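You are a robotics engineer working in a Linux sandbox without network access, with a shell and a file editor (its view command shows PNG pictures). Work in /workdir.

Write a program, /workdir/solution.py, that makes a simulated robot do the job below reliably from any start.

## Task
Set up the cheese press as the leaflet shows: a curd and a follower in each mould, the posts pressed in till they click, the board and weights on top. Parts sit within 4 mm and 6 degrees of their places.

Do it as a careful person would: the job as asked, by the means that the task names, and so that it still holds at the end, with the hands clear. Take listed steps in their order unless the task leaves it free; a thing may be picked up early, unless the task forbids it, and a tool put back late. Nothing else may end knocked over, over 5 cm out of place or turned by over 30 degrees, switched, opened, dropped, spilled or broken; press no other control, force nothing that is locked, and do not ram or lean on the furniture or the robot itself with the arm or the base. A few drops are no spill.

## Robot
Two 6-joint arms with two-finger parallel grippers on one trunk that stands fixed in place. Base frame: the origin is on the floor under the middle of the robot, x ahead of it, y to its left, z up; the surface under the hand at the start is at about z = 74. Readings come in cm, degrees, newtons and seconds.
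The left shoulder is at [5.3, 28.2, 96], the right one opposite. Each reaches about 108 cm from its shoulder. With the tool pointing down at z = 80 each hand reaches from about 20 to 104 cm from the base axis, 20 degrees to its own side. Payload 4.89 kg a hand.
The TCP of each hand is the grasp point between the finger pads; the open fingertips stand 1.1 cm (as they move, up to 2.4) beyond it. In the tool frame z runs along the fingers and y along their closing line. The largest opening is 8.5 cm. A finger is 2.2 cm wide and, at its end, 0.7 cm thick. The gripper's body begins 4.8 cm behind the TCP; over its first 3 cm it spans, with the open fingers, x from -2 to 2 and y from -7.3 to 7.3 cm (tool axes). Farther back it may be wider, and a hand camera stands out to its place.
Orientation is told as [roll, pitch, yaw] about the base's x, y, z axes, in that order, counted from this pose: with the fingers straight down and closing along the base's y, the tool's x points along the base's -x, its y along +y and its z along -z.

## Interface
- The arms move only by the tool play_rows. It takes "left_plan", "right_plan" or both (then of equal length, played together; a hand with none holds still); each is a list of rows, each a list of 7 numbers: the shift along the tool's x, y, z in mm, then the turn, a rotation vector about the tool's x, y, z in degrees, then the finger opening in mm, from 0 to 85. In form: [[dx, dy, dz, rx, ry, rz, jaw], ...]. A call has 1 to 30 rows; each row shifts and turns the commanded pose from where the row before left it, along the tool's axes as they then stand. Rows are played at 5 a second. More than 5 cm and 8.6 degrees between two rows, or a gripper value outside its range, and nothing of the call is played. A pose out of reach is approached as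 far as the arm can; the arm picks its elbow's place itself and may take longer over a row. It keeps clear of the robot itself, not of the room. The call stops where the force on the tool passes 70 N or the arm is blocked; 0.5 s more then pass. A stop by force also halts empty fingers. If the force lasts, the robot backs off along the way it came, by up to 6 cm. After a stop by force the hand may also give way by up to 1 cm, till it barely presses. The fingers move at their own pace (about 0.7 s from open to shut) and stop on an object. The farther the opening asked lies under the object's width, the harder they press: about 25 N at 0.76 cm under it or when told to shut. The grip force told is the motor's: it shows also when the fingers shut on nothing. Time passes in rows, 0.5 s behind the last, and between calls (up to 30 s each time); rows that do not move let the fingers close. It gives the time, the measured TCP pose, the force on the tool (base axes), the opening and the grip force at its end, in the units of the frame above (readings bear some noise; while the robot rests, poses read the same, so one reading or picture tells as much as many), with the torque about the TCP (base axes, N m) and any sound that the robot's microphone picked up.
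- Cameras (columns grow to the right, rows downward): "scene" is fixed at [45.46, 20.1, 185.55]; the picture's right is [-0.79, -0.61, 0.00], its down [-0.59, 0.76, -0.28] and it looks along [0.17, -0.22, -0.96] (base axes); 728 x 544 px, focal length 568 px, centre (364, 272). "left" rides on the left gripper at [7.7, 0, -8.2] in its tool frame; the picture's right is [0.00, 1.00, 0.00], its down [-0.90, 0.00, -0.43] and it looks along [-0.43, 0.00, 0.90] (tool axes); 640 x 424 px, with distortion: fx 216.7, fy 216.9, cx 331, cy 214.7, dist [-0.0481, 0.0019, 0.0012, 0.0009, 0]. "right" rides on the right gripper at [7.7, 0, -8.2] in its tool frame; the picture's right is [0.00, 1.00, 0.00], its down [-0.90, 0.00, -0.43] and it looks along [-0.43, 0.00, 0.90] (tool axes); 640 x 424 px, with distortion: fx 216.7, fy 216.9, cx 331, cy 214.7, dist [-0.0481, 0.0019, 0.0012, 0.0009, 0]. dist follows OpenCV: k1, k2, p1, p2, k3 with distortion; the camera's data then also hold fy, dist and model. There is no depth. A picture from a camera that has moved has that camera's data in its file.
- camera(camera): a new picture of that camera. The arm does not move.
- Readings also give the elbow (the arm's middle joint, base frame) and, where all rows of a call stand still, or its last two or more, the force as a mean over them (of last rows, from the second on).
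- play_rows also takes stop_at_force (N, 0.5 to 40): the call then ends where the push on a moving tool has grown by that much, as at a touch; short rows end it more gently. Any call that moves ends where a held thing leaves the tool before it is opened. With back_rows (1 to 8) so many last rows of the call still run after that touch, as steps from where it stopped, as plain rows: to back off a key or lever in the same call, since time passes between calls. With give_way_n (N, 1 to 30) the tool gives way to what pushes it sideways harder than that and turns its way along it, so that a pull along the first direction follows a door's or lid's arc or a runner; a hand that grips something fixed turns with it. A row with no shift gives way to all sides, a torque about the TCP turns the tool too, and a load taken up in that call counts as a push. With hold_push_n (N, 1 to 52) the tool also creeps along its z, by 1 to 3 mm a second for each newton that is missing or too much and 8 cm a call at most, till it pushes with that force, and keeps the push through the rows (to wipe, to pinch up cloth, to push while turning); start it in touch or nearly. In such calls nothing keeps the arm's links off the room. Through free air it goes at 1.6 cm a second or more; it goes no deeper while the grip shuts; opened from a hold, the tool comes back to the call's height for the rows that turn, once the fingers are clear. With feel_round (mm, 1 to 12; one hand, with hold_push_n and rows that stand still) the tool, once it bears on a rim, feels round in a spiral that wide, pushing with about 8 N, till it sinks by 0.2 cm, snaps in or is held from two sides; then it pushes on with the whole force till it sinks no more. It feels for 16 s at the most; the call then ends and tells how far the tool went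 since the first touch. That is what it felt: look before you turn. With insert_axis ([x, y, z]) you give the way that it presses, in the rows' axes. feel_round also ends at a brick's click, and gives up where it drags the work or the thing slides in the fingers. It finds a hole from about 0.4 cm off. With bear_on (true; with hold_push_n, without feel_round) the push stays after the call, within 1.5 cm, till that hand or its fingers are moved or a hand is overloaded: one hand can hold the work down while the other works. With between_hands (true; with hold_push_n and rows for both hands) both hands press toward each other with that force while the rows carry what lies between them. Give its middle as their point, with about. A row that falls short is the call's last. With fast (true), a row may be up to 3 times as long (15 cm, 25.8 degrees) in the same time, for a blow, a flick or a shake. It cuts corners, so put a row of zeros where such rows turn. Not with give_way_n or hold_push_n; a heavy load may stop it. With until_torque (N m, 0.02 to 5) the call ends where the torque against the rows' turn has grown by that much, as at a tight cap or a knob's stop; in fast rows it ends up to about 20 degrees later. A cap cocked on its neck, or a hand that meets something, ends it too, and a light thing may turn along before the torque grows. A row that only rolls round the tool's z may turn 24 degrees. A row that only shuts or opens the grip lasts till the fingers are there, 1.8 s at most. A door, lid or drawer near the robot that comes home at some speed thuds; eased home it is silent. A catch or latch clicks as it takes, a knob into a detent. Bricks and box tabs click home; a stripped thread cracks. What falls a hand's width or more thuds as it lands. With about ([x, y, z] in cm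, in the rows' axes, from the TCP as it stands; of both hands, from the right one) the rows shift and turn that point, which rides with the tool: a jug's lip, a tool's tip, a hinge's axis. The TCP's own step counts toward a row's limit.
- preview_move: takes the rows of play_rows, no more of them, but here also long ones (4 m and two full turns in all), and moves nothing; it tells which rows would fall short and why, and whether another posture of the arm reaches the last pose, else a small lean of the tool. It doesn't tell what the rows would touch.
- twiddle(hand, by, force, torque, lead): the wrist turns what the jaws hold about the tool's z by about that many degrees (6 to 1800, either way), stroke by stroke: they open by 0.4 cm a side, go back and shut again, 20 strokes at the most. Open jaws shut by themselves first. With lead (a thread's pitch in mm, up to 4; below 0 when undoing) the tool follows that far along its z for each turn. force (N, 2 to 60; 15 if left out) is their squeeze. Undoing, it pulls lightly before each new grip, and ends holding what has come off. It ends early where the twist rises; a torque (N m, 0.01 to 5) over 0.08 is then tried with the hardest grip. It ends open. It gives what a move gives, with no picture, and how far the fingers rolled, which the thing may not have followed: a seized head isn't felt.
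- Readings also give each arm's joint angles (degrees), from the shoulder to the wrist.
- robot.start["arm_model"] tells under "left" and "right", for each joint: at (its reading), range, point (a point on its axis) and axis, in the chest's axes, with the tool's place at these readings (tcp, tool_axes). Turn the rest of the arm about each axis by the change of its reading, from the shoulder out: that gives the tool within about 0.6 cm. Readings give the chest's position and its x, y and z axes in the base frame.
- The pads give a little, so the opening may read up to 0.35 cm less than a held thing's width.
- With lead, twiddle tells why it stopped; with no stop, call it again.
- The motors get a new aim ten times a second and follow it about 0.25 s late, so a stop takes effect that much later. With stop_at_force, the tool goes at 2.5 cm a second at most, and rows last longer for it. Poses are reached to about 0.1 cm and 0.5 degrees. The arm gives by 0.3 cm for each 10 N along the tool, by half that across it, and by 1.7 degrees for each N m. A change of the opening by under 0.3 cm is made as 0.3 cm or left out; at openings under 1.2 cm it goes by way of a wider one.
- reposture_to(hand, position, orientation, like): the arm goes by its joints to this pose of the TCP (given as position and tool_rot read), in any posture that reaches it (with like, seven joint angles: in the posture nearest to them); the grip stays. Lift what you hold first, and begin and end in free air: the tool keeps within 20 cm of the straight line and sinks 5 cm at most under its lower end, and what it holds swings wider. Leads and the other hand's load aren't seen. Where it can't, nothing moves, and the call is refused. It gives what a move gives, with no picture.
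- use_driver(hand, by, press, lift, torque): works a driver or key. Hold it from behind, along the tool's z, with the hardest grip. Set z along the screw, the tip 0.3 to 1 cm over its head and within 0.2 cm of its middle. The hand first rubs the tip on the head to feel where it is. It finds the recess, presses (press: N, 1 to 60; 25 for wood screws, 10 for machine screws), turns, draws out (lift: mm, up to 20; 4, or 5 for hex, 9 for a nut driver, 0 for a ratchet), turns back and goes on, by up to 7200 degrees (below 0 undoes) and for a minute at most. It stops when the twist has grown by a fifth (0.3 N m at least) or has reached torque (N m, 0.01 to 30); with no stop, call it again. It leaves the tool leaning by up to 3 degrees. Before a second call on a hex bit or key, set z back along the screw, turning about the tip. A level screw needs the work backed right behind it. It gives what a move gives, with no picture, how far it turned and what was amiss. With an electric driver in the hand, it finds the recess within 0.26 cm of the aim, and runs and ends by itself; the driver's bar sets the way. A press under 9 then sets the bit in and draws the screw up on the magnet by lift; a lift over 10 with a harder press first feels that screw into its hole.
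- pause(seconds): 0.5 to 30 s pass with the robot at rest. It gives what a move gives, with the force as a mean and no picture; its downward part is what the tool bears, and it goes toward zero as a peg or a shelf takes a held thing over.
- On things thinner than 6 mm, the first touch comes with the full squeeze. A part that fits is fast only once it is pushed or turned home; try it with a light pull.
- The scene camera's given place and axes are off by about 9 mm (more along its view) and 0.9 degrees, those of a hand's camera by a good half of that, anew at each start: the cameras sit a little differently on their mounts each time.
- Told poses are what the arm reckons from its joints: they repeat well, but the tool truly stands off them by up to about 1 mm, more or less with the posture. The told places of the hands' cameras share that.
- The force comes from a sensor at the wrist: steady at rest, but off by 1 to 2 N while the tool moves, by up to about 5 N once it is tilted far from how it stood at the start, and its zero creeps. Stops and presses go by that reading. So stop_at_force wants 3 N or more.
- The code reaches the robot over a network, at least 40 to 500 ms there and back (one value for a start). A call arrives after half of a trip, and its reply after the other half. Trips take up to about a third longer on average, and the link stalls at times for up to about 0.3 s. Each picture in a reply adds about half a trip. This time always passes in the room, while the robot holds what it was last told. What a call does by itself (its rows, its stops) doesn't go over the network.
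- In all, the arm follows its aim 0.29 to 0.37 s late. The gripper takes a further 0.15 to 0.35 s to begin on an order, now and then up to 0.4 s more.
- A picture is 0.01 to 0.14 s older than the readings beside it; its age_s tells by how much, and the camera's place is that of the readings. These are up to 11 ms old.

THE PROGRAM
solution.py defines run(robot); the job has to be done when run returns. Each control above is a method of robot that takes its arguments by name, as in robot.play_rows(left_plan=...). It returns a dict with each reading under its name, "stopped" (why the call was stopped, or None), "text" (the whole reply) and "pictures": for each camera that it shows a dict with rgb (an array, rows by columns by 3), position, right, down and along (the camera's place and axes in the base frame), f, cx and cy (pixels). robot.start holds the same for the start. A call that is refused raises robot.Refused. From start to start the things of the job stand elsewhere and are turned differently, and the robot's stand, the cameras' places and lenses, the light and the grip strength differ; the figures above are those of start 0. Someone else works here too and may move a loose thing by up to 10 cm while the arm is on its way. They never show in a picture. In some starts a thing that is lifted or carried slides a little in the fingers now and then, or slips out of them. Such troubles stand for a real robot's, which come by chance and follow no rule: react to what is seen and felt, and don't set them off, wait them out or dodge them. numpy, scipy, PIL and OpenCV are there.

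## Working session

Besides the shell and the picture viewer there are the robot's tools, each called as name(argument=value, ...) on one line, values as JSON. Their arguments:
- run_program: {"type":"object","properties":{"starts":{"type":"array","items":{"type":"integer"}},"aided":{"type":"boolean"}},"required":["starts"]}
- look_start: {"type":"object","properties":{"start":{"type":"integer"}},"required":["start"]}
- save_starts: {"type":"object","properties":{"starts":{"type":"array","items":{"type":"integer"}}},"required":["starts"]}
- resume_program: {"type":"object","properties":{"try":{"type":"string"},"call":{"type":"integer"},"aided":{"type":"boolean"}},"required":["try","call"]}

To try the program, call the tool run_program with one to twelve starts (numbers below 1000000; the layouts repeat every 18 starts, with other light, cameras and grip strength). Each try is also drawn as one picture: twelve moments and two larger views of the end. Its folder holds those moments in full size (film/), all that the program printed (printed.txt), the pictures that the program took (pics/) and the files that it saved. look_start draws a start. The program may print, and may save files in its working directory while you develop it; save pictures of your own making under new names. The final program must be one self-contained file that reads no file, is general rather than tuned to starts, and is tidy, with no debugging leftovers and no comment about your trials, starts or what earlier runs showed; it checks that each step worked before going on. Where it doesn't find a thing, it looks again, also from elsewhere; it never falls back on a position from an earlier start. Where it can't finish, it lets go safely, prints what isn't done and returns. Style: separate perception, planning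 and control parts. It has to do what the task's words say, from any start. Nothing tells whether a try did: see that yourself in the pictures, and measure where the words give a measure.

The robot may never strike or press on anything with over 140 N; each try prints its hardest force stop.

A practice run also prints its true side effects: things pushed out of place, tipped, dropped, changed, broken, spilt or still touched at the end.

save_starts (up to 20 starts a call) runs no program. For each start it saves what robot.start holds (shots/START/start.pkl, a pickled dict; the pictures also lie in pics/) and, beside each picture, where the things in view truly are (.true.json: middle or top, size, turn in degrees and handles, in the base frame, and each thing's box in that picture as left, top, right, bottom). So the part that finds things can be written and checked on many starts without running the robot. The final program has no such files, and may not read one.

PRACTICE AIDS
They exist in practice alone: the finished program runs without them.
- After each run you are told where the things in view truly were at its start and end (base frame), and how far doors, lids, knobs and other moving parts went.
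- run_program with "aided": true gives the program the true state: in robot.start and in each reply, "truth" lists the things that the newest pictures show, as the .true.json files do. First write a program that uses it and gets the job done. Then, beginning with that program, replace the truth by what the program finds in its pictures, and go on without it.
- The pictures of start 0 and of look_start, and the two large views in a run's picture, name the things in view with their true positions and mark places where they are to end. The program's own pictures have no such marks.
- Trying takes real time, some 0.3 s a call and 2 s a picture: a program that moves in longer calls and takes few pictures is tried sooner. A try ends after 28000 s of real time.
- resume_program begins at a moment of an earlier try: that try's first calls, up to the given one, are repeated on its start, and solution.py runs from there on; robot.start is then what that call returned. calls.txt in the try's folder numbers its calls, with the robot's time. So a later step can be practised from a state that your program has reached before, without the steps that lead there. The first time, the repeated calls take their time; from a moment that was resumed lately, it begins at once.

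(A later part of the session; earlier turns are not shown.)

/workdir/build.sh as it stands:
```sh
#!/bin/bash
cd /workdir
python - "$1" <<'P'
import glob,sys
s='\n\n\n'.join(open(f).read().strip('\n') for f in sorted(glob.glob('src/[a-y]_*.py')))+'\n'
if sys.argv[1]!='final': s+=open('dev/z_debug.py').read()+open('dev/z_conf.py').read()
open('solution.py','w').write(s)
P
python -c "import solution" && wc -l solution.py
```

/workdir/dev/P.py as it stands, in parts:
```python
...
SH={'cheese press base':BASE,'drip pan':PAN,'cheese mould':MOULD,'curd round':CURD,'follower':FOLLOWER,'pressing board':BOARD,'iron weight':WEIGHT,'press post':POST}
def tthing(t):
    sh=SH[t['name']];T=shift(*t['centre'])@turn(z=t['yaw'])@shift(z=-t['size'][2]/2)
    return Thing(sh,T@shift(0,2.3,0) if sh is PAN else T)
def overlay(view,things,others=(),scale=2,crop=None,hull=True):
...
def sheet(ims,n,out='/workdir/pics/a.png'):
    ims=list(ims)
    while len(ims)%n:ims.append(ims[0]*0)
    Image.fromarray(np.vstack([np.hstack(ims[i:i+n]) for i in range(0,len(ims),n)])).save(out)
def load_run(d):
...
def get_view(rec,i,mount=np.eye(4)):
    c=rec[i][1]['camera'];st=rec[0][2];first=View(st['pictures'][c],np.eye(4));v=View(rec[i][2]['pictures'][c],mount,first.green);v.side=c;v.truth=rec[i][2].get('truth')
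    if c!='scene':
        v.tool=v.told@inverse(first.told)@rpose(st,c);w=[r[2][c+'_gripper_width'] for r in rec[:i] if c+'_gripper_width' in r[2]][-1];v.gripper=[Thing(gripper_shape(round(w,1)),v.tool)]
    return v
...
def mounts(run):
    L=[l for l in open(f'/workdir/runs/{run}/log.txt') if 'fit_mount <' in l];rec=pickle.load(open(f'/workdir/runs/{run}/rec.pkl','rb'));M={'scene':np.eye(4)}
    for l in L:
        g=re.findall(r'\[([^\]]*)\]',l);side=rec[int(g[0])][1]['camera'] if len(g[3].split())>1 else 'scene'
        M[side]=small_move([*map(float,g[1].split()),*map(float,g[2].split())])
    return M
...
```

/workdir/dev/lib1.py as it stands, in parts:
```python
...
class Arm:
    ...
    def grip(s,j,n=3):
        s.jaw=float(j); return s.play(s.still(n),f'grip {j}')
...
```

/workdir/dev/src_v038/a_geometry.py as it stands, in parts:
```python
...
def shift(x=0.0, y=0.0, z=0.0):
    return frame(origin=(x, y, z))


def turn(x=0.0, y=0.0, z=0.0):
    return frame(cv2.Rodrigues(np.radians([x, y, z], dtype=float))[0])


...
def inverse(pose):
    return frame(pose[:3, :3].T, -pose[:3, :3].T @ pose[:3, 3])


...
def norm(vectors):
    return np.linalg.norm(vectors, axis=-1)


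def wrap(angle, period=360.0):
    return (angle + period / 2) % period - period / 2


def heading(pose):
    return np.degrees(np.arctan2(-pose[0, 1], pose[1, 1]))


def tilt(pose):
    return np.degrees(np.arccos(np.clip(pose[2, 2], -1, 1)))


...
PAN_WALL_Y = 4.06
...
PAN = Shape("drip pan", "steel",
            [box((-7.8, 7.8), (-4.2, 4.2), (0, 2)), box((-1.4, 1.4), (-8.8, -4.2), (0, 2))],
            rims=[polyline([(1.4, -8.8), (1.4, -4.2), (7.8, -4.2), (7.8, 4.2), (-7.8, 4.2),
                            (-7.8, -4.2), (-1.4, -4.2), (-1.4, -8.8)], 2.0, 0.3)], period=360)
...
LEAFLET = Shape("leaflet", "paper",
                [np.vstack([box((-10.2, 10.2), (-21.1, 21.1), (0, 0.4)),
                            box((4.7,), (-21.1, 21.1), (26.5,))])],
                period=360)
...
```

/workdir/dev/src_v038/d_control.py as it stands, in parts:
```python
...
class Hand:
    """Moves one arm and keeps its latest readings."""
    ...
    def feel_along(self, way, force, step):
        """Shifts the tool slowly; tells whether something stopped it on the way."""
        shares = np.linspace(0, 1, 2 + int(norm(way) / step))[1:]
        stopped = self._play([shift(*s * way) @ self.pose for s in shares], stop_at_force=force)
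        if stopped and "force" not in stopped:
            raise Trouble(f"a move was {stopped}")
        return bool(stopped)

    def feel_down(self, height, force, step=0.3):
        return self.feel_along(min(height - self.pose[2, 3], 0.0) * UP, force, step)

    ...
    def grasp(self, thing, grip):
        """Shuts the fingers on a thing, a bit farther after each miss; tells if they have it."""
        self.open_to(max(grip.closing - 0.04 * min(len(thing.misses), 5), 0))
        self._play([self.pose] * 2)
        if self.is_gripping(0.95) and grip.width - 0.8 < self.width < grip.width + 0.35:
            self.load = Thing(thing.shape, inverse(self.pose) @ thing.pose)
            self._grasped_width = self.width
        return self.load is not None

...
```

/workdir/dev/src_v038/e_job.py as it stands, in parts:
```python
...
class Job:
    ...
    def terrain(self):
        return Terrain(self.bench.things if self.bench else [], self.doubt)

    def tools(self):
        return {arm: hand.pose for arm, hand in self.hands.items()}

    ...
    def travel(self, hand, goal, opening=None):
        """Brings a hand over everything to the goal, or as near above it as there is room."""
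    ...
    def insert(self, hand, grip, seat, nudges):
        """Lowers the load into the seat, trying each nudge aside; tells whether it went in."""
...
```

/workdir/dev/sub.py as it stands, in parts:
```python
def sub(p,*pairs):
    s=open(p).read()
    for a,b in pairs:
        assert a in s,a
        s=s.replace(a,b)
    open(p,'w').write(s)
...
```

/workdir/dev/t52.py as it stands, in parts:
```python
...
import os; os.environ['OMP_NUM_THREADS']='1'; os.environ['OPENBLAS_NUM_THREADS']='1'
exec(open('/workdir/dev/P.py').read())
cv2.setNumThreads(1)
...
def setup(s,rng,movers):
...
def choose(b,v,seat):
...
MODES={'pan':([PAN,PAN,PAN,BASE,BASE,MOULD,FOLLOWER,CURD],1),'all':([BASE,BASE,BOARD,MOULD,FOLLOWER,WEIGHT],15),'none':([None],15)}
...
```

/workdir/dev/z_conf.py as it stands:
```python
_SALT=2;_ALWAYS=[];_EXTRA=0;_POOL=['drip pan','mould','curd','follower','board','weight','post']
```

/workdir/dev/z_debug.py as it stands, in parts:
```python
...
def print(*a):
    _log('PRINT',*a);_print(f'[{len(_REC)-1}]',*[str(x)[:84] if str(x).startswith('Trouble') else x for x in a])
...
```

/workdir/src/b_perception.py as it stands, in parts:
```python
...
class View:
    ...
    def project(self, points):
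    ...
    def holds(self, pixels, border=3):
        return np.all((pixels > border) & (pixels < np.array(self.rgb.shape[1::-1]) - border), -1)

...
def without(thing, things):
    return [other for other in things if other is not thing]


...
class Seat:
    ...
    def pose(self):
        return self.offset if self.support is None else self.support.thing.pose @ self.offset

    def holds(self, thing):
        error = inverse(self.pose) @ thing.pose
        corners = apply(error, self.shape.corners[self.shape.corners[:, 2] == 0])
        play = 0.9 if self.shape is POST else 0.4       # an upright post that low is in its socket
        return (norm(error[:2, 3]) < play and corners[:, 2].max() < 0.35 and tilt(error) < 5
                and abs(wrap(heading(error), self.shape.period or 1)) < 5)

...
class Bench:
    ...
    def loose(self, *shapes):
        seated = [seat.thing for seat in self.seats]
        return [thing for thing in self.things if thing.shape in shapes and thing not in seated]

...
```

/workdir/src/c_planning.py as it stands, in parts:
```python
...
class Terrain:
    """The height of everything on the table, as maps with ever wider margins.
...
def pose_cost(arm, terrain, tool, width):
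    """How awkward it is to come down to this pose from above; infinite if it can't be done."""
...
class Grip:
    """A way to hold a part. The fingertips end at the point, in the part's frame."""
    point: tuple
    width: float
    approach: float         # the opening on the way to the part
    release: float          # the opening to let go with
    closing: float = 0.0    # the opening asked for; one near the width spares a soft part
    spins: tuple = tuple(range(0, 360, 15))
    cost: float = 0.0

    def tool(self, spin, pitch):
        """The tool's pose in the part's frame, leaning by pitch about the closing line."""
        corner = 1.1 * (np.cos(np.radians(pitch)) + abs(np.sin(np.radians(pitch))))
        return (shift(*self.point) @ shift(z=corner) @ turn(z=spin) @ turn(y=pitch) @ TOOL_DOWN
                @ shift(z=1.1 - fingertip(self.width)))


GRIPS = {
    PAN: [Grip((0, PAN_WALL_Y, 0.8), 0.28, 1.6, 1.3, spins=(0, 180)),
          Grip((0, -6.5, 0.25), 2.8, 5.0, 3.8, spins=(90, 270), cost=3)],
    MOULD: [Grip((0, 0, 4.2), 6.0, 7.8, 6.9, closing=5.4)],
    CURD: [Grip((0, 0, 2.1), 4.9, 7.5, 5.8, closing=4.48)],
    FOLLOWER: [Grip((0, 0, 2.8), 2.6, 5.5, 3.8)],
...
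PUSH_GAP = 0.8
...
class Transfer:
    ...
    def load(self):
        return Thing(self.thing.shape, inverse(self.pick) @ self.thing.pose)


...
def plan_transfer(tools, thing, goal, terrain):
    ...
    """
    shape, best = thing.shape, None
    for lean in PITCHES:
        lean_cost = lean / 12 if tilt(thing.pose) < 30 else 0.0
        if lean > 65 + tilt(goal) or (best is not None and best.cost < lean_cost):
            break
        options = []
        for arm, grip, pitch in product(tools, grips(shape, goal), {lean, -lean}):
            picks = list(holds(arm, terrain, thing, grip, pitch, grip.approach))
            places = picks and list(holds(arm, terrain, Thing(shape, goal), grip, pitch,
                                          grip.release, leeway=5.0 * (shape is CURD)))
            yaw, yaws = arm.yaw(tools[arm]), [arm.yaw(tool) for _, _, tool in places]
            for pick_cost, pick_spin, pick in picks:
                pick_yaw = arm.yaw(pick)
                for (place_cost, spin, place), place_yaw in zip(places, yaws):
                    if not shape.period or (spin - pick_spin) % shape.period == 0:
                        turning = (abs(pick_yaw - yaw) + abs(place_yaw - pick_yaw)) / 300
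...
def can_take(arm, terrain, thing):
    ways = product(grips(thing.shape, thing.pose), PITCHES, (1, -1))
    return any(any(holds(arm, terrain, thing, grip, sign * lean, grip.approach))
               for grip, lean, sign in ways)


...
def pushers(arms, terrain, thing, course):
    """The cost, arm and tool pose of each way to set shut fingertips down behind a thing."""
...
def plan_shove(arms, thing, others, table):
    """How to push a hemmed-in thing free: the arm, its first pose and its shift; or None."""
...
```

```bash
cd /workdir && sleep 120; wc -l /tmp/all.txt; grep BAD /tmp/all.txt; grep -c "R(" /tmp/all.txt; grep "R(" /tmp/all.txt | cut -c1-170 | head -20; cat > /tmp/e2.py <<'E'
import sys; sys.path.insert(0,'/workdir/dev')
from sub import *
sub('src/c_planning.py',
('''    cost: float = 0.0

    def tool(self, spin, pitch):''','''    cost: float = 0.0
    cant: float = 0.0       # the hand's lean across a wall, which lets it reach farther

    def tipped(self, thing):
        """The thing as it lies once the shut fingers have turned its wall in line with them."""
        pivot = shift(*self.point)
        return replace(thing, pose=thing.pose @ pivot @ turn(x=-self.cant) @ inverse(pivot))

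    def tool(self, spin, pitch):'''),
('''          Grip((0, -6.5, 0.25), 2.8, 5.0, 3.8, spins=(90, 270), cost=3)],''',
'''          Grip((0, -6.5, 0.25), 2.8, 5.0, 3.8, spins=(90, 270), cost=3),
          *(Grip((0, PAN_WALL_Y, 0.85), 0.28, 1.9, 1.3, spins=(0, 180), cost=8, cant=cant)
            for cant in (12, 22))],'''),
('''inverse(self.pick) @ self.thing.pose)''','''inverse(self.pick) @ self.grip.tipped(self.thing).pose)'''),
('''picks = list(holds(arm, terrain, thing, grip, pitch, grip.approach))''','''picks = list(holds(arm, terrain, grip.tipped(thing), grip, pitch, grip.approach))'''),
('''any(holds(arm, terrain, thing, grip, sign * lean, grip.approach))''','''any(holds(arm, terrain, grip.tipped(thing), grip, sign * lean, grip.approach))'''),
)
sub('src/d_control.py',('''inverse(self.pose) @ thing.pose)''','''inverse(self.pose) @ grip.tipped(thing).pose)'''))
E
n=$(grep -n "^class Thing" src/b_perception.py | cut -d: -f1) && sed -n "$((n-1)),$((n+22))p" src/b_perception.py; n=$(grep -n "^def locate_held" src/b_perception.py | cut -d: -f1) && sed -n "$n,$((n+30))p" src/b_perception.py; cat dev/z_debug.py
```

```text
90 /tmp/all.txt
BAD 1014 L6 4 mould by 4.7,-2.4 base [81.  4.] FAIL-drip pan-shove 1 2 1 0 1 0 1 2 1 1 0 0 1 1 12s
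5
ok  1022 L14 0 mould by 1.5,-6.1 base [ 91. -12.] R(100,-45,-30;9s) 1 1 1 1 1 1 4 3 4 1 1 1 3 3 21s
ok  1022 L14 1 base by 0.8,5.6 base [92. -6.] R(78,-64,180;4s) 1 2 1 2 1 2 3 3 3 1 2 2 4 3 17s
ok  1022 L14 2 base by 4.1,5.1 base [95. -6.] R(78,-64,180;8s) 2 3 2 2 2 2 3 3 4 2 2 3 5 5 21s
ok  1022 L14 3 base by 4.6,6.0 base [96. -5.] R(83,-26,-90;7s) 2 4 2 3 2 3 3 3 4 2 3 4 5 6 21s
ok  1022 L14 4 follower by -5.4,3.5 base [ 91. -11.] R(92,-40,180;9s) 1 2 1 1 1 1 3 3 4 1 1 2 3 3 21s
@dataclass(eq=False)
class Thing:
    shape: Shape
    pose: np.ndarray
    match: float = 0.0      # share of its edges that the last pictures bore out
    shown: float = 0.0      # how many of its edge points they should have shown
    misses: tuple = ()      # closing lines with which the fingers have failed to take it

    @property
    def middle(self):
        return apply(self.pose, self.shape.middle)

    @property
    def fallen(self):
        return tilt(self.pose) > 5 or self.pose[2, 3] > TABLE_Z + 1.3

    @property
    def refuted(self):
        return self.shown > 40 and self.match < 0.38

    def distance(self, points):
        return self.shape.distance(apply(inverse(self.pose), points))


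def locate_held(view, load, pads, others):
    """The pose in the tool frame of what the fingers hold. A post's slide does not show."""
    thing, pivot = Thing(squashed(load), view.tool @ load.pose), view.tool @ pads
    if load.shape is not POST:
        thing.pose = shift(z=-slide_in_fingers(view, thing, others)) @ thing.pose
    spread, reaches = PLAY_IN_FINGERS.get(load.shape, ((0.1, 0.1, 0.02, 0.5, 0.5, 0.01), NARROW))
    found = fit([view], thing, others, spread, reaches, pivot)
    if found.match < 0.6:
        spread = np.multiply(spread, (1, 1, 5, 2, 10, 1))
        swivelled = [Thing(thing.shape, pivot @ turn(y=angle) @ inverse(pads) @ load.pose)
                     for angle in range(-24, 25, 6)]
        other = max((fit([view], guess, others, spread, WIDE, pivot) for guess in swivelled),
                    key=lambda guess: guess.match)
        found = other if other.match > max(found.match + 0.25, 0.6) else found
    return replace(found, shape=load.shape, pose=inverse(view.tool) @ found.pose)


def is_gone(view, thing, others):
    """Whether the view shows that a thing is no longer at its place."""
    own, green = (colour_share(view, thing, others, colour) for colour in (None, "table"))
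    if own is None or (own > 0.25 and green < 0.25):
        return False
    return fit([view], thing, others, reaches=NARROW).match < 0.4


def looks_empty(view, mould):
    """Whether a mould is dark and colourless where a curd's top should be; None if hidden."""
    eye = apply(inverse(mould.pose), view.pose[:3, 3])
    top = np.vstack([circle(radius, MOULD_FLOOR + CURD.height) for radius in (0.6, 1.2, 1.8)])
    mouth = top + (eye - top) * (MOULD.height - top[0, 2]) / (eye[2] - top[0, 2])
    top = top[(norm(mouth[:, :2]) < 2.5) & view.sees(apply(mould.pose, top), [])]


# ---------------------------------------------------------------- development only
import pickle as _pk, traceback as _tb, sys as _sys, time as _time
np.set_printoptions(precision=2, suppress=True, linewidth=200)
_SH={'cheese press base':BASE,'drip pan':PAN,'cheese mould':MOULD,'curd round':CURD,'follower':FOLLOWER,'pressing board':BOARD,'iron weight':WEIGHT,'press post':POST}
_DUE=[];_DROPS={};_REC=[];_LOG=[];_TRUTH=[[]]
def _log(*a):
    _LOG.append(f'[{len(_REC)-1}] '+' '.join(str(x) for x in a))
class _Robot:
    def __init__(s,r):
        s.r=r;s.start=r.start;s.Refused=r.Refused;s.keep('start',{},r.start)
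    def keep(s,name,k,rep):
        d=dict(rep);d['pictures']={c:{a:b for a,b in p.items() if a!='rgb'} for c,p in rep.get('pictures',{}).items()}
        _REC.append((name,k,d))
        if name=='camera':_TRUTH[0]=rep.get('truth') or []
    def __getattr__(s,name):
        def f(**k):
            fr=[f.name for f in _tb.extract_stack()[-6:]]
            if name=='play_rows' and _DUE and fr[-5:-2]==['put','travel','follow']:
                key=[x for x in k if x.endswith('_plan')][0];rows=k[key];n=int(_DUE.pop()*len(rows));w=_REC[-1][2][key[:-5]+'_gripper_width']
                k={key:(rows[:n]+[r[:6]+[min(85,10*w+12)] for r in (rows+[[0]*7]*3)[n:n+3]])[:30]};rep=s.r.play_rows(**k);s.keep(name,k,rep)
                k={key:[[0]*6+[min(85,10*w+12)]]*3};rep=s.r.play_rows(**k);s.keep(name,k,rep)
                k={key:[[0]*6+[rows[0][6]]]*3};rep=s.r.play_rows(**k);rep['stopped']=f'TEST DROP row {n}/{len(rows)}'
            else: rep=getattr(s.r,name)(**k)
            s.keep(name,k,rep)
            if name=='play_rows':
                side='left' if 'left_plan' in k else 'right';rows=k[side+'_plan']
                who=[fr.name for fr in _tb.extract_stack()[-6:-2]]
                _log('   ',side[0],'/'.join(who[-3:]),len(rows),'t',rep['t'],rep[side+'_position'],rep[side+'_tool_rot'],'F',rep[side+'_contact_force'],'w',rep[side+'_gripper_width'],rep[side+'_grasp_force'],'STOP '+rep['stopped'][:110] if rep['stopped'] else '',*[l for l in rep['text'].split('\n') if 'heard' in l])
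            return rep
        return f
def _err(t,pose=None):
    if t is None: return 'None'
    pose=t.pose if pose is None else pose
    c=apply(pose,t.shape.middle+([0,-2.3,0] if t.shape is PAN else [0,0,.3] if t.shape is BASE else 0))
    s=f'{t.shape.name} m{t.match:.2f} at {c} h{heading(pose):.1f} t{tilt(pose):.1f}'
    T=[x for x in _TRUTH[0] if _SH.get(x['name']) is t.shape]
    if T:
        x=min(T,key=lambda x:norm(c-x['centre']));s+=f" ERR {c-x['centre']} tilt {x['tilt']}"+(f" dyaw {wrap(heading(pose)-x['yaw'],360 if t.shape is not BOARD else 180):.1f}" if t.shape.period else '')
    return s
def _wrap(name,show):
    old=globals()[name]
    def new(*a,**k):
        r=old(*a,**k);caller=_sys._getframe(1).f_code.co_name
        m=show(caller,r,*a)
        if m:_log(name,'<',caller,m)
        return r
    globals()[name]=new
_wrap('fit',lambda c,r,*a:None if c in('search','fitted','<genexpr>','<listcomp>','locate','is_gone','best_fit','locate_held','find_stray') else _err(r))
_wrap('best_fit',lambda c,r,*a:None if c=='locate' else _err(r))
_wrap('locate',lambda c,r,*a:_err(r))
_wrap('locate_held',lambda c,r,v,l,*a:_err(r,v.tool@r.pose)+f' shift {r.pose[:3,3]-l.pose[:3,3]} rot {rotation_vector(r.pose@inverse(l.pose))}')
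_wrap('search',lambda c,r,v,sh,*a:sh.name+': '+' | '.join(_err(t) for t in r[:4] if t.match>.2))
_wrap('fit_mount',lambda c,r,*a:f'{r[0][:3,3]} {rotation_vector(r[0])} agree {np.array(r[2])} '+' | '.join(_err(t) for t in r[1][:2]))
_wrap('plan_transfer',lambda c,r,*a:None if c in('<genexpr>','<listcomp>','plan_relay') else r and f'{r.arm.side} cost {r.cost:.1f} lean {180-tilt(r.pick):.0f} {180-tilt(r.place):.0f} yaw {r.arm.yaw(r.pick):.0f} {r.arm.yaw(r.place):.0f} grip {r.grip.width}')
_wrap('looks_empty',lambda c,r,*a:str(r))
_put=Job.put
def put(self,plan,seat):
    q=_DROPS.get(seat.shape.name)
    if q and seat.support is not None:
        f=q.pop(0)
        if f is not None:_DUE.append(f)
    return _put(self,plan,seat)
Job.put=put
_wrap('find_stray',lambda c,r,*a:_err(r))
_wrap('right_way_round',lambda c,r,*a:_err(r))
_wrap('plan_shove',lambda c,r,*a:'None' if r is None else f'{r[0].side} {r[1][:3,3]} {r[2]}')
_wrap('plan_relay',lambda c,r,*a:'None' if r is None else f'{r[:3,3]} t{tilt(r):.0f}')
def _schedule(start):
    g=np.random.default_rng(int(abs(start['left_position'][0]*1e4+start['left_position'][1]*100))+_SALT)
    names=list(_ALWAYS)+list(g.choice(_POOL,_EXTRA,replace=False)) if _EXTRA else _ALWAYS
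    for n in names:
        c=[v for k,v in STOCK.items() if k.name==n][0];_DROPS[str(n)]=_DROPS.get(n,[])+[None]*int(g.integers(c if list(names).count(n)==1 else 2))+[round(float(g.uniform(.1,.85)),2)]
    if _DROPS:_print(_DROPS)
_run=run;_print=print
def print(*a):
    _log('PRINT',*a);_print(f'[{len(_REC)-1}]',*[str(x)[:84] if str(x).startswith('Trouble') else x for x in a])
def run(robot,save=True):
    _schedule(robot.start);r=_Robot(robot);t0=_time.process_time()
    try:_run(r)
    except Exception:
        print(_tb.format_exc()[-700:])
        if save:
            for c in('scene','left','right'):r.camera(camera=c)
    _print('calls',len(_REC),'pics',sum(x[0]=='camera' for x in _REC),'cpu',round(_time.process_time()-t0),'snaps',sum('snap' in x[2].get('text','') for x in _REC))
    if save:
        open('log.txt','w').write('\n'.join(_LOG)+'\n');_pk.dump(_REC,open('rec.pkl','wb'))
```

```bash
cd /workdir && python /tmp/e2.py && awk 'length>100{print FILENAME": "FNR}' src/*.py; (python dev/t52.py pan 0 20 1022 > /tmp/a.txt &); python dev/t52.py pan 20 40 1022 > /tmp/b.txt; sleep 15; cat /tmp/a.txt /tmp/b.txt | grep -E "BAD|drip pan"; grep -c ok /tmp/a.txt /tmp/b.txt; grep -n "PLAY_IN_FINGERS =" -A5 src/b_perception.py
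```

```text
ok  1022 L14 1 drip pan by -1.1,4.6 base [ 91. -11.] R(78,-64,180;15s) 15s
ok  1022 L14 2 drip pan by 5.9,1.8 base [ 91. -11.] R(78,-64,180;13s) 13s
ok  1022 L14 3 drip pan by 6.8,4.1 base [ 91. -11.] R(78,-64,180;14s) 14s
ok  1022 L14 5 drip pan by 9.0,-3.7 base [ 91. -11.] R(78,-64,180;12s) 12s
ok  1022 L14 7 drip pan by -0.1,-5.5 base [ 91. -11.] R(78,-64,180;15s) 15s
ok  1022 L14 9 drip pan by 3.5,-2.5 base [ 91. -11.] R(78,-64,180;14s) 15s
ok  1022 L14 13 drip pan by -3.4,-8.3 base [ 91. -12.] R(80,-59,-90;12s) 12s
ok  1022 L14 23 drip pan by 4.5,-3.6 base [ 91. -11.] R(78,-64,180;14s) 15s
ok  1022 L14 24 drip pan by -3.3,2.4 base [ 91. -11.] R(78,-64,180;16s) 16s
ok  1022 L14 26 drip pan by 9.9,1.0 base [ 91. -12.] R(78,-64,180;11s) 11s
ok  1022 L14 29 drip pan by -6.3,4.6 base [ 91. -11.] R(78,-64,180;6s) 6s
ok  1022 L14 30 drip pan by 2.1,-9.0 base [ 91. -11.] R(78,-64,180;14s) 14s
ok  1022 L14 34 drip pan by 3.6,4.5 base [ 91. -11.] R(78,-64,180;15s) 15s
ok  1022 L14 36 drip pan by 8.2,5.5 base [ 91. -11.] R(78,-64,180;12s) 12s
ok  1022 L14 37 drip pan by -7.8,5.9 base [ 91. -12.] R(78,-64,180;6s) 6s
ok  1022 L14 38 drip pan by 0.6,8.5 base [ 91. -12.] R(78,-64,180;18s) 18s
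ok  1022 L14 39 drip pan by 7.5,2.5 base [ 91. -11.] R(78,-64,180;12s) 12s
/tmp/a.txt:20
/tmp/b.txt:20
768:PLAY_IN_FINGERS = {BOARD: ((0.15, 0.1, 0.4, 1, 1, 5), WIDER),
769-                   PAN: ((0.1, 0.1, 0.1, 1, 1, 1), (6, 5) + NARROW)}
770-
771-
772-def locate_held(view, load, pads, others):
773-    """The pose in the tool frame of what the fingers hold. A post's slide does not show."""
```

```bash
cd /workdir && cp dev/z_conf.py dev/z_conf_plain.py && cat >> dev/z_conf.py <<'E'

_fill=Job.fill;_holds=holds;_FORCE=[]
def holds(arm,terrain,thing,grip,*a,**k):
    if _FORCE and thing.shape is PAN and grip.cant!=_FORCE[1] and norm(thing.pose[:2,3]-_FORCE[0][:2,3])<2 and abs(wrap(heading(thing.pose)-heading(_FORCE[0])))<8: return iter(())
    return _holds(arm,terrain,thing,grip,*a,**k)
def fill(self,seat):
    if len(self.done)>=2: return
    if seat.shape is PAN and not hasattr(self,'pushed'):
        self.pushed=1;pan=self.bench.loose(PAN)[0]
        if pan.pose[0,3]>99 and pan.pose[1,3]<-40:
            d=5+int(abs(_REC[0][2]['left_position'][0])*100)%5
            ter=Terrain(without(pan,self.bench.things));way=np.array([d+PUSH_GAP,0,0])
            c,arm,tool=min((o for o in pushers(self.tools(),self.terrain(),pan,0) if pose_cost(o[1],ter,shift(*way)@o[2],0.0)<9),key=lambda o:o[0])
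            h=self.hands[arm];self.travel(h,tool,opening=0.0);h.feel_down(tool[2,3],5,step=.5);h.feel_along(way,8,step=.5);self.travel(h,h.pose)
            print('TEST pushed',d)
        else:
            _FORCE[:]=[pan.pose.copy(),22];print('TEST forced')
    _fill(self,seat)
Job.fill=fill
_grasp=Hand.grasp
def grasp(self,thing,grip):
    r=_grasp(self,thing,grip)
    if thing.shape is PAN:print('grasp',grip.width,'cant',grip.cant,r,self.width,thing.pose[:2,3],'lean',round(180-tilt(self.pose)))
    return r
Hand.grasp=grasp
Job.report=lambda s:f'done {len(s.done)}'
E
./build.sh
```

```text
2311 solution.py
```

run_program(starts=[1022,14,212,320,1018,1019], aided=true)

```text
start 1022: the program ran to its end; ended at 280 s after 139 calls; force stops 0; side effects: none; picture: runs/040_start1022/film.png
truly, at the start (base frame, cm): cheese press base middle [90.9, -11.4, 75.8], turned -83.0 degrees; drip pan middle [103.3, -49.1, 75.0], turned 80.0 degrees; cheese mould middle [76.7, -8.0, 77.3], turned 107.0 degrees; curd round middle [79.5, -44.0, 76.0], turned -103.0 degrees; follower middle [91.5, -31.0, 76.9], turned 56.0 degrees; cheese mould middle [67.2, -50.2, 77.3], turned -103.0 degrees; curd round middle [68.7, -30.1, 76.8], turned 96.0 degrees; follower middle [89.8, -56.1, 76.9], turned 86.0 degrees; pressing board middle [78.2, 17.2, 76.4], turned -95.0 degrees; iron weight middle [65.4, 6.9, 75.3], turned 71.0 degrees; iron weight middle [64.0, -2.0, 75.3], turned -23.0 degrees; iron weight middle [66.6, -13.7, 75.3], turned -35.0 degrees; press post middle [90.5, 26.1, 83.1], turned -86.0 degrees; press post middle [90.9, 21.1, 83.1], turned -86.0 degrees; press post middle [91.2, 16.1, 83.1], turned -86.0 degrees; press post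 middle [91.6, 11.1, 83.1], turned -86.0 degrees
truly, at the end (base frame, cm): cheese press base middle [90.7, -11.5, 75.8], turned -83.0 degrees; drip pan middle [88.4, -11.7, 78.0], turned -83.0 degrees; cheese mould middle [91.2, -15.3, 80.7], turned 107.0 degrees; curd round middle [79.5, -44.0, 76.0], turned -103.0 degrees; follower middle [91.5, -31.0, 76.9], turned 56.0 degrees; cheese mould middle [67.2, -50.2, 77.3], turned -103.0 degrees; curd round middle [68.7, -30.1, 76.8], turned 96.0 degrees; follower middle [89.8, -56.1, 76.9], turned 86.0 degrees; pressing board middle [78.2, 17.2, 76.4], turned -95.0 degrees; iron weight middle [65.4, 6.9, 75.3], turned 71.0 degrees; iron weight middle [64.0, -2.0, 75.3], turned -23.0 degrees; iron weight middle [66.6, -13.7, 75.3], turned -35.0 degrees; press post middle [90.5, 26.1, 83.1], turned -86.0 degrees; press post middle [90.9, 21.1, 83.1], turned -86.0 degrees; press post middle [91.2, 16.1, 83.1], turned -86.0 degrees; press post middle [91.6, 11.1, 83.1], turned -86.0 degrees
[34] TEST pushed 7
[39] Trouble: the drip pan is not where it was seen.
[77] grasp 0.28 cant 22 True 0.27 [107.03 -49.  ] lean 22
[97] grasp 2.8 cant 0.0 True 2.81 [ 77.15 -64.7 ] lean 0
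[139] done 2
calls 140 pics 43 cpu 39 snaps 0

start 14: the program ran to its end; ended at 283 s after 142 calls; force stops 0; side effects: none; picture: runs/040_start14/film.png
truly, at the start (base frame, cm): cheese press base middle [90.9, -11.4, 75.8], turned -83.0 degrees; drip pan middle [103.2, -49.1, 75.0], turned 80.0 degrees; cheese mould middle [76.7, -8.0, 77.3], turned 107.0 degrees; curd round middle [79.4, -44.0, 76.0], turned -103.0 degrees; follower middle [91.5, -31.1, 76.9], turned 56.0 degrees; cheese mould middle [67.2, -50.2, 77.3], turned -103.0 degrees; curd round middle [68.6, -30.1, 76.8], turned 96.0 degrees; follower middle [89.8, -56.2, 76.9], turned 86.0 degrees; pressing board middle [78.2, 17.2, 76.4], turned -95.0 degrees; iron weight middle [65.4, 6.9, 75.3], turned 71.0 degrees; iron weight middle [64.0, -2.0, 75.3], turned -23.0 degrees; iron weight middle [66.6, -13.7, 75.3], turned -35.0 degrees; press post middle [90.5, 26.1, 83.1], turned -86.0 degrees; press post middle [90.9, 21.1, 83.1], turned -86.0 degrees; press post middle [91.2, 16.1, 83.1], turned -86.0 degrees; press post middle [91.6, 11.1, 83.1], turned -86.0 degrees
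truly, at the end (base frame, cm): cheese press base middle [90.9, -11.5, 75.8], turned -84.0 degrees; drip pan middle [88.6, -11.8, 78.0], turned -84.0 degrees; cheese mould middle [91.2, -15.3, 80.7], turned 96.0 degrees; curd round middle [79.4, -44.0, 76.0], turned -103.0 degrees; follower middle [91.5, -31.1, 76.9], turned 56.0 degrees; cheese mould middle [67.2, -50.2, 77.3], turned -103.0 degrees; curd round middle [68.6, -30.1, 76.8], turned 96.0 degrees; follower middle [89.8, -56.2, 76.9], turned 86.0 degrees; pressing board middle [78.2, 17.2, 76.4], turned -95.0 degrees; iron weight middle [65.4, 6.9, 75.3], turned 71.0 degrees; iron weight middle [64.0, -2.0, 75.3], turned -23.0 degrees; iron weight middle [66.6, -13.7, 75.3], turned -35.0 degrees; press post middle [90.5, 26.1, 83.1], turned -86.0 degrees; press post middle [90.9, 21.1, 83.1], turned -86.0 degrees; press post middle [91.2, 16.1, 83.1], turned -86.0 degrees; press post middle [91.6, 11.1, 83.1], turned -86.0 degrees
[34] TEST pushed 8
[39] Trouble: the drip pan is not where it was seen.
[77] grasp 0.28 cant 22 True 0.28 [107.53 -48.92] lean 22
[99] grasp 2.8 cant 0.0 True 2.81 [ 77.25 -60.26] lean 0
[142] done 2
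calls 143 pics 44 cpu 31 snaps 0

start 212: the program ran to its end; ended at 299 s after 139 calls; force stops 0; side effects: none; picture: runs/040_start212/film.png
truly, at the start (base frame, cm): cheese press base middle [90.9, -11.4, 75.8], turned -83.0 degrees; drip pan middle [103.2, -49.1, 75.0], turned 80.0 degrees; cheese mould middle [76.7, -8.0, 77.3], turned 107.0 degrees; curd round middle [79.4, -44.0, 76.0], turned -103.0 degrees; follower middle [91.5, -31.1, 76.9], turned 56.0 degrees; cheese mould middle [67.2, -50.2, 77.3], turned -103.0 degrees; curd round middle [68.6, -30.1, 76.8], turned 96.0 degrees; follower middle [89.8, -56.2, 76.9], turned 86.0 degrees; pressing board middle [78.2, 17.2, 76.4], turned -95.0 degrees; iron weight middle [65.4, 6.9, 75.3], turned 71.0 degrees; iron weight middle [64.0, -2.0, 75.3], turned -23.0 degrees; iron weight middle [66.6, -13.7, 75.3], turned -35.0 degrees; press post middle [90.5, 26.1, 83.1], turned -86.0 degrees; press post middle [90.9, 21.1, 83.1], turned -86.0 degrees; press post middle [91.2, 16.1, 83.1], turned -86.0 degrees; press post middle [91.6, 11.1, 83.1], turned -86.0 degrees
truly, at the end (base frame, cm): cheese press base middle [90.9, -11.4, 75.8], turned -83.0 degrees; drip pan middle [88.7, -11.7, 78.0], turned -83.0 degrees; cheese mould middle [91.4, -15.2, 80.7], turned 101.0 degrees; curd round middle [79.4, -44.0, 76.0], turned -103.0 degrees; follower middle [91.5, -31.1, 76.9], turned 56.0 degrees; cheese mould middle [67.2, -50.2, 77.3], turned -103.0 degrees; curd round middle [68.6, -30.1, 76.8], turned 96.0 degrees; follower middle [89.8, -56.2, 76.9], turned 86.0 degrees; pressing board middle [78.2, 17.2, 76.4], turned -95.0 degrees; iron weight middle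 [65.4, 6.9, 75.3], turned 71.0 degrees; iron weight middle [64.0, -2.0, 75.3], turned -23.0 degrees; iron weight middle [66.6, -13.7, 75.3], turned -35.0 degrees; press post middle [90.5, 26.1, 83.1], turned -86.0 degrees; press post middle [90.9, 21.1, 83.1], turned -86.0 degrees; press post middle [91.2, 16.1, 83.1], turned -86.0 degrees; press post middle [91.6, 11.1, 83.1], turned -86.0 degrees
[34] TEST pushed 9
[39] Trouble: the drip pan is not where it was seen.
[77] grasp 0.28 cant 22 True 0.27 [109.   -48.97] lean 22
[98] grasp 2.8 cant 0.0 True 2.81 [ 77.13 -60.15] lean 10
[139] done 2
calls 140 pics 42 cpu 31 snaps 0

start 320: the program ran to its end; ended at 276 s after 138 calls; force stops 0; side effects: none; picture: runs/040_start320/film.png
truly, at the start (base frame, cm): cheese press base middle [90.9, -11.4, 75.8], turned -83.0 degrees; drip pan middle [103.3, -49.1, 75.0], turned 80.0 degrees; cheese mould middle [76.7, -8.0, 77.3], turned 107.0 degrees; curd round middle [79.5, -44.0, 76.0], turned -103.0 degrees; follower middle [91.5, -31.0, 76.9], turned 56.0 degrees; cheese mould middle [67.2, -50.2, 77.3], turned -103.0 degrees; curd round middle [68.7, -30.1, 76.8], turned 96.0 degrees; follower middle [89.8, -56.1, 76.9], turned 86.0 degrees; pressing board middle [78.2, 17.2, 76.4], turned -95.0 degrees; iron weight middle [65.4, 6.9, 75.3], turned 71.0 degrees; iron weight middle [64.0, -2.0, 75.3], turned -23.0 degrees; iron weight middle [66.6, -13.7, 75.3], turned -35.0 degrees; press post middle [90.5, 26.1, 83.1], turned -86.0 degrees; press post middle [90.9, 21.1, 83.1], turned -86.0 degrees; press post middle [91.2, 16.1, 83.1], turned -86.0 degrees; press post middle [91.6, 11.1, 83.1], turned -86.0 degrees
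truly, at the end (base frame, cm): cheese press base middle [91.0, -11.4, 75.8], turned -83.0 degrees; drip pan middle [88.8, -11.6, 78.0], turned -83.0 degrees; cheese mould middle [91.5, -15.1, 80.7], turned 101.0 degrees; curd round middle [79.5, -44.0, 76.0], turned -103.0 degrees; follower middle [91.5, -31.0, 76.9], turned 56.0 degrees; cheese mould middle [67.2, -50.2, 77.3], turned -103.0 degrees; curd round middle [68.7, -30.1, 76.8], turned 96.0 degrees; follower middle [89.8, -56.1, 76.9], turned 86.0 degrees; pressing board middle [78.2, 17.2, 76.4], turned -95.0 degrees; iron weight middle [65.4, 6.9, 75.3], turned 71.0 degrees; iron weight middle [64.0, -2.0, 75.3], turned -23.0 degrees; iron weight middle [66.6, -13.7, 75.3], turned -35.0 degrees; press post middle [90.5, 26.1, 83.1], turned -86.0 degrees; press post middle [90.9, 21.1, 83.1], turned -86.0 degrees; press post middle [91.2, 16.1, 83.1], turned -86.0 degrees; press post middle [91.6, 11.1, 83.1], turned -86.0 degrees
[34] TEST pushed 9
[39] Trouble: the drip pan is not where it was seen.
[77] grasp 0.28 cant 22 True 0.28 [108.9  -48.92] lean 22
[97] grasp 2.8 cant 0.0 True 2.8 [ 77.23 -64.86] lean 0
[138] done 2
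calls 139 pics 42 cpu 34 snaps 0

start 1018: the program ran to its end; ended at 158 s after 79 calls; force stops 0; side effects: none; picture: runs/040_start1018/film.png
truly, at the start (base frame, cm): cheese press base middle [81.0, -0.4, 75.8], turned 90.0 degrees; drip pan middle [80.7, -27.2, 75.0], turned 169.0 degrees; cheese mould middle [57.4, -45.0, 77.3], turned -80.0 degrees; curd round middle [58.8, -1.6, 76.0], turned 64.0 degrees; follower middle [56.0, -34.0, 76.9], turned 85.0 degrees; cheese mould middle [81.0, -44.0, 77.3], turned 20.0 degrees; curd round middle [64.6, -26.1, 76.6], turned 155.0 degrees; follower middle [67.0, -44.2, 76.9], turned -97.0 degrees; pressing board middle [77.9, 32.2, 76.4], turned 97.0 degrees; iron weight middle [60.5, 42.2, 75.3], turned 159.0 degrees; iron weight middle [61.9, 7.6, 75.3], turned 171.0 degrees; iron weight middle [58.7, 29.0, 75.3], turned -163.0 degrees; press post middle [91.1, 36.8, 83.1], turned -91.0 degrees; press post middle [91.1, 31.8, 83.1], turned -91.0 degrees; press post middle [91.0, 26.8, 83.1], turned -91.0 degrees; press post middle [90.9, 21.8, 83.1], turned -91.0 degrees
truly, at the end (base frame, cm): cheese press base middle [81.0, -0.4, 75.8], turned 90.0 degrees; drip pan middle [83.4, -0.3, 78.0], turned 90.0 degrees; cheese mould middle [57.4, -45.0, 77.3], turned -80.0 degrees; curd round middle [58.8, -1.6, 76.0], turned 64.0 degrees; follower middle [56.0, -34.0, 76.9], turned 85.0 degrees; cheese mould middle [81.0, -4.1, 80.7], turned 51.0 degrees; curd round middle [64.6, -26.1, 76.6], turned 155.0 degrees; follower middle [67.0, -44.2, 76.9], turned -97.0 degrees; pressing board middle [77.9, 32.2, 76.4], turned 97.0 degrees; iron weight middle [60.5, 42.2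, 75.3], turned 159.0 degrees; iron weight middle [61.9, 7.6, 75.3], turned 171.0 degrees; iron weight middle [58.7, 29.0, 75.3], turned -163.0 degrees; press post middle [91.1, 36.8, 83.1], turned -91.0 degrees; press post middle [91.1, 31.8, 83.1], turned -91.0 degrees; press post middle [91.0, 26.8, 83.1], turned -91.0 degrees; press post middle [90.9, 21.8, 83.1], turned -91.0 degrees
[29] TEST forced
[38] grasp 0.28 cant 22 True 0.29 [ 80.31 -29.42] lean 29
[79] done 2
calls 80 pics 25 cpu 17 snaps 0

start 1019: the program ran to its end; ended at 164 s after 81 calls; force stops 0; side effects: none; picture: runs/040_start1019/film.png
truly, at the start (base frame, cm): cheese press base middle [76.4, -16.3, 75.8], turned 98.0 degrees; drip pan middle [88.0, -49.3, 75.0], turned 120.0 degrees; cheese mould middle [70.6, -34.5, 77.3], turned 98.0 degrees; curd round middle [60.9, -11.6, 76.0], turned -125.0 degrees; follower middle [54.9, -54.1, 76.9], turned -40.0 degrees; cheese mould middle [68.1, -48.1, 77.3], turned -86.0 degrees; curd round middle [59.4, -21.9, 76.0], turned 88.0 degrees; follower middle [73.4, -66.0, 76.9], turned 110.0 degrees; pressing board middle [70.0, 13.4, 76.4], turned -100.0 degrees; iron weight middle [54.7, 19.7, 75.3], turned -83.0 degrees; iron weight middle [67.1, 34.4, 75.3], turned 101.0 degrees; iron weight middle [55.3, 1.0, 75.3], turned 27.0 degrees; press post middle [83.7, 22.3, 83.1], turned -91.0 degrees; press post middle [83.6, 17.3, 83.1], turned -91.0 degrees; press post middle [83.5, 12.3, 83.1], turned -91.0 degrees; press post middle [83.4, 7.3, 83.1], turned -91.0 degrees
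truly, at the end (base frame, cm): cheese press base middle [76.4, -16.3, 75.8], turned 98.0 degrees; drip pan middle [78.7, -16.0, 78.0], turned 98.0 degrees; cheese mould middle [70.6, -34.5, 77.3], turned 98.0 degrees; curd round middle [60.9, -11.6, 76.0], turned -125.0 degrees; follower middle [54.9, -54.1, 76.9], turned -40.0 degrees; cheese mould middle [77.0, -20.2, 80.7], turned -62.0 degrees; curd round middle [59.4, -21.9, 76.0], turned 88.0 degrees; follower middle [73.4, -66.0, 76.9], turned 110.0 degrees; pressing board middle [70.0, 13.4, 76.4], turned -100.0 degrees; iron weight middle [54.7, 19.7, 75.3], turned -83.0 degrees; iron weight middle [67.1, 34.4, 75.3], turned 101.0 degrees; iron weight middle [55.3, 1.0, 75.3], turned 27.0 degrees; press post middle [83.7, 22.3, 83.1], turned -91.0 degrees; press post middle [83.6, 17.3, 83.1], turned -91.0 degrees; press post middle [83.5, 12.3, 83.1], turned -91.0 degrees; press post middle [83.4, 7.3, 83.1], turned -91.0 degrees
[29] TEST forced
[38] grasp 0.28 cant 22 True 0.29 [ 86.16 -50.43] lean 22
[81] done 2
calls 82 pics 26 cpu 17 snaps 0
```

```bash
cd /workdir && cp dev/z_conf.py dev/z_conf_cant.py && cp dev/z_conf_plain.py dev/z_conf.py && for r in 1022 212 1018; do grep -E "locate_held.*drip" runs/040_start$r/log.txt | head -2 | cut -c1-220; done; ./lq 040_start1022 100 118; (timeout 540 python dev/t52.py pan 30 42 > /tmp/a.txt &); timeout 540 python dev/t52.py pan 42 54 > /tmp/b.txt; sleep 10; cat /tmp/a.txt /tmp/b.txt | wc -l; grep -h BAD /tmp/a.txt /tmp/b.txt
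```

```text
[80] locate_held < aim drip pan m0.88 at [ 77.36 -62.61  82.37] h179.9 t1.1 ERR [ 0.06 -0.01 -0.13] tilt 1 dyaw -0.1 shift [-0.02 -0.1   0.07] rot [ 0.75 -0.41  0.18]
[83] locate_held < aim drip pan m0.97 at [ 77.17 -62.5   75.52] h-179.8 t0.4 ERR [-0.03 -0.1   0.02] tilt 0 dyaw 0.2 shift [ 0.01 -0.06 -0.05] rot [ 0.11  0.41 -0.23]
[81] locate_held < aim drip pan m0.94 at [ 75.01 -60.18  82.44] h-89.8 t0.8 ERR [ 0.01  0.02 -0.06] tilt 1 dyaw 0.2 shift [0.08 0.15 0.06] rot [-0.54  0.55  0.17]
[84] locate_held < aim drip pan m0.99 at [ 75.02 -60.25  75.5 ] h-90.1 t0.3 ERR [0.02 0.05 0.  ] tilt 1 dyaw -0.1 shift [-0.    0.02 -0.03] rot [-0.19 -0.11 -0.16]
[41] locate_held < aim drip pan m0.93 at [83.33 -0.38 82.28] h90.4 t1.3 ERR [ 0.03 -0.08 -0.02] tilt 1 dyaw 0.4 shift [ 0.05 -0.07  0.1 ] rot [ 0.97  0.01 -0.58]
[44] locate_held < aim drip pan m0.99 at [83.26 -0.44 79.09] h89.9 t0.3 ERR [-0.04 -0.04 -0.01] tilt 0 dyaw -0.1 shift [ 0.   -0.02 -0.02] rot [ 0.06  0.03 -0.05]
[100] held drip pan m0.40 at [88.78 -11.83 82.33] t0.1 ERR [-0.02 -0.03 0.03] tilt 0 shift [-0. -0.05 -0.01] rot [-0.05 -0.01 -0.04]
[101] r adjust/move_to 2 [84.55,-12.24,84.02] [-0.4,0.3,6.8] F [0.5,0.1,-1.9] w 2.81 35.7 
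[102] r line_up/feel_down/feel_along 7 [84.55,-12.26,80.74] [-0.4,0.3,6.8] F [-0.8,0.5,-0.4] w 2.81 35.8 
[103] held drip pan m0.85 at [88.66 -11.84 79.82] t9.7 ERR [-0.04 -0.04 0.82] tilt 0 shift [-0.1 -0.06 -1.18] rot [-0.23 -9.88 -0.09]
[104] r adjust/move_to 5 [84.86,-12.08,81.06] [-0.6,9.1,6.4] F [0.2,-0.3,3.1] w 2.81 35.8 
[105] held drip pan m0.91 at [88.78 -11.76 79.51] t0.9 ERR [0.08 -0.06 0.71] tilt 7 shift [0. -0.03 0.] rot [-0.05 0.02 0.19]
[106] r adjust/move_to 2 [84.75,-12.1,80.95] [-0.6,10.1,6.7] F [0.3,1.1,3.0] w 2.81 35.7 
[107] held drip pan m0.87 at [88.63 -11.77 79.33] t0.1 ERR [0.03 -0.07 0.53] tilt 7 shift [0. -0.01 -0.] rot [-0.02 0.02 0.09]
[108] r adjust/move_to 2 [84.74,-12.12,80.93] [-0.6,10.1,6.8] F [0.2,1.6,2.6] w 2.81 35.4 
[109] r sink_to/feel_down/feel_along 6 [84.64,-12.15,80.46] [-0.5,10.3,6.9] F [0.5,0.3,1.3] w 2.81 36.8 STOP
[110] r sink_to/feel_down/feel_along 4 [84.75,-12.12,80.5] [-0.5,10.5,6.9] F [-0.1,-0.5,0.9] w 2.81 35.6 STOP
[111] r put/insert/rub 20 [84.7,-12.18,79.81] [-0.8,10.2,6.6] F [1.9,0.2,2.1] w 2.81 35.5 
[112] r put/put/open_to 2 [84.57,-12.16,79.73] [-1.0,10.8,6.9] F [0.6,0.6,0.2] w 3.83 0.1 
[113] r check/travel 4 [84.58,-12.16,84.09] [-1.0,10.8,6.9] F [-0.1,0.1,-0.2] w 3.83 0.0 
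[114] inspect drip pan m1.00 at [88.48 -11.77 78.] t0.0 ERR [0.08 -0.07 0.] tilt 0 dyaw 0.1
[114] fit < inspect drip pan m1.00 at [88.45 -11.79 77.95] t1.7 ERR [0.05 -0.09 -0.05] tilt 0 dyaw -0.0
[114] choose right cost 0.9 lean 10 10 yaw 13 7 grip 6.0
[114] choose right cost 1.0 lean 10 10 yaw 1 7 grip 6.0
[115] r pick/travel/open_to 2 [84.58,-12.16,84.08] [-1.0,10.8,6.9] F [0.1,0.1,-0.3] w 7.83 0.0 
[116] r pick/travel 6 [76.63,-8.09,85.72] [0.0,-10.1,13.2] F [0.1,-0.6,-1.0] w 7.83 0.0 
[117] observe mould m0.97 at [76.76 -8.08 77.3] t0.0 ERR [0.06 -0.08 0.] tilt 0
[117] pick right cost 0.9 lean 10 10 yaw 12 7 grip 6.0
[118] r pick/travel 2 [76.64,-8.09,85.7] [0.0,-10.0,12.7] F [-0.4,0.8,-0.3] w 7.83 0.0 
430
BAD 1014 L6 34 drip pan by -3.8,-5.4 base [81.  4.] FAIL-drip pan-shove 5s
BAD 1014 L6 38 drip pan by -4.2,2.2 base [81.  4.] FAIL-drip pan-shove 5s
BAD 1014 L6 39 drip pan by 4.8,2.1 base [81.  4.] FAIL-drip pan-shove 4s
BAD 1014 L6 41 drip pan by -7.2,3.3 base [81.  4.] FAIL-drip pan-shove 4s
```

```bash
cd /workdir && for r in 14 212 320; do grep -E "locate_held.*drip" runs/040_start$r/log.txt | tail -n +3 | cut -c1-200; done; cat > dev/t54.py <<'E'
__name__='x'
exec(open('/workdir/dev/t52.py').read())
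for seed in (10,34,38,39,41):
    v,b,note=setup(1014,np.random.default_rng([1014,seed]),MODES['pan'][0]);seat=b.seats[0];pan=b.loose(PAN)[0]
    print(seed,note,pan.pose[:2,3],heading(pan.pose),[ (t.pose[:2,3],round(heading(t.pose))) for t in b.things if t.shape is LEAFLET])
    ter=Terrain(without(pan,b.things))
    print('  picks',[(a.side[0],gi,p,s) for a in arms for gi,g in enumerate(GRIPS[PAN]) for p in (0,10,-10,20,-20,30,-30,38,-38,45,-45,53,-53) for c,s,_ in holds(a,ter,g.tipped(pan),g,p,g.approach)])
    for k in range(3):
        pl=plan_shove(tools,pan,without(pan,b.things),b.table)
        if pl is None:break
        w=pl[2]*(1-PUSH_GAP/norm(pl[2]));pan.pose=shift(*w)@pan.pose;r=choose(b,v,seat);print('  shove',w,r[1])
        if r[0]:break
E
python dev/t54.py
```

```text
[85] locate_held < aim drip pan m0.98 at [ 77.19 -62.48  75.53] h0.3 t0.1 ERR [-0.01  0.12  0.03] tilt 0 dyaw 0.3 shift [-0.    0.   -0.01] rot [-0.12 -0.03 -0.02]
[102] locate_held < aim drip pan m0.67 at [ 88.63 -11.78  82.5 ] h-82.8 t0.2 ERR [ 0.03  0.02 -0.  ] tilt 0 dyaw 0.2 shift [ 0.   -0.03  0.01] rot [-0.07  0.   -0.29]
[105] locate_held < aim drip pan m0.61 at [ 88.6  -11.69  79.09] h-82.5 t0.3 ERR [ 0.    0.11 -0.01] tilt 0 dyaw 0.5 shift [0.   0.03 0.01] rot [-0.01  0.06 -0.3 ]
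[107] locate_held < aim drip pan m0.60 at [ 88.61 -11.72  79.15] h-82.8 t0.2 ERR [ 0.11  0.08 -0.05] tilt 0 dyaw 0.2 shift [0.   0.02 0.  ] rot [ 0.    0.05 -0.18]
[101] locate_held < aim drip pan m0.63 at [ 88.62 -11.68  82.57] h-83.4 t0.3 ERR [-0.08  0.02 -0.03] tilt 0 dyaw -0.4 shift [-0.    0.02  0.01] rot [ 0.01 -0.01  0.2 ]
[104] locate_held < aim drip pan m0.67 at [ 88.6  -11.64  79.09] h-82.9 t0.3 ERR [-0.    0.06 -0.01] tilt 0 dyaw 0.1 shift [-0.   -0.01  0.  ] rot [-0.01 -0.01  0.06]
[100] locate_held < aim drip pan m0.67 at [ 88.51 -11.57  82.45] h-83.5 t0.0 ERR [-0.09  0.03 -0.05] tilt 0 dyaw -0.5 shift [-0.    0.02  0.01] rot [ 0.06 -0.02  0.26]
[103] locate_held < aim drip pan m0.67 at [ 88.63 -11.69  79.04] h-83.6 t0.0 ERR [-0.07  0.01 -0.06] tilt 0 dyaw -0.6 shift [-0.   -0.01  0.01] rot [ 0.   -0.01  0.07]Traceback (most recent call last):
  File "/workdir/dev/t54.py", line 2, in <module>
    exec(open('/workdir/dev/t52.py').read())
    ~~~~^^^^^^^^^^^^^^^^^^^^^^^^^^^^^^^^^^^^
  File "<string>", line 3, in <module>
  File "<string>", line 3, in <module>
  File "<string>", line 1042, in <module>
    return _process_class(cls, init, repr, eq, order, unsafe_hash,
                          frozen, match_args, kw_only, slots,
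                          weakref_slot)
    and _is_type(type, cls, dataclasses, dataclasses.KW_ONLY,
        ~~~~~~~~^^^^^^^^^^^^^^^^^^^^^^^^^^^^^^^^^^^^^^^^^^^^^
                 _is_kw_only))):
                 ^^^^^^^^^^^^
    ns = sys.modules.get(cls.__module__).__dict__
         ^^^^^^^^^^^^^^^^^^^^^^^^^^^^^^^^^^^^^^^^
AttributeError: 'NoneType' object has no attribute '__dict__'. Did you mean: '__dir__'?
```

```bash
cd /workdir && cat > dev/t55.py <<'E'
exec(open('/workdir/dev/P.py').read())
run='040_start1022';rec=load_run(run);M=mounts(run);ims=[]
for i in (100,103):
    v=get_view(rec,i,M['right']);T=[tthing(t) for t in v.truth if t['name'] in SH];pan=[t for t in T if t.shape is PAN]
    c=v.project(pan[0].middle);ims.append(overlay(v,pan,T,scale=2.5,crop=(*c,130),hull=True))
sheet(ims,2)
E
python dev/t55.py
```

```text
(no output)
```

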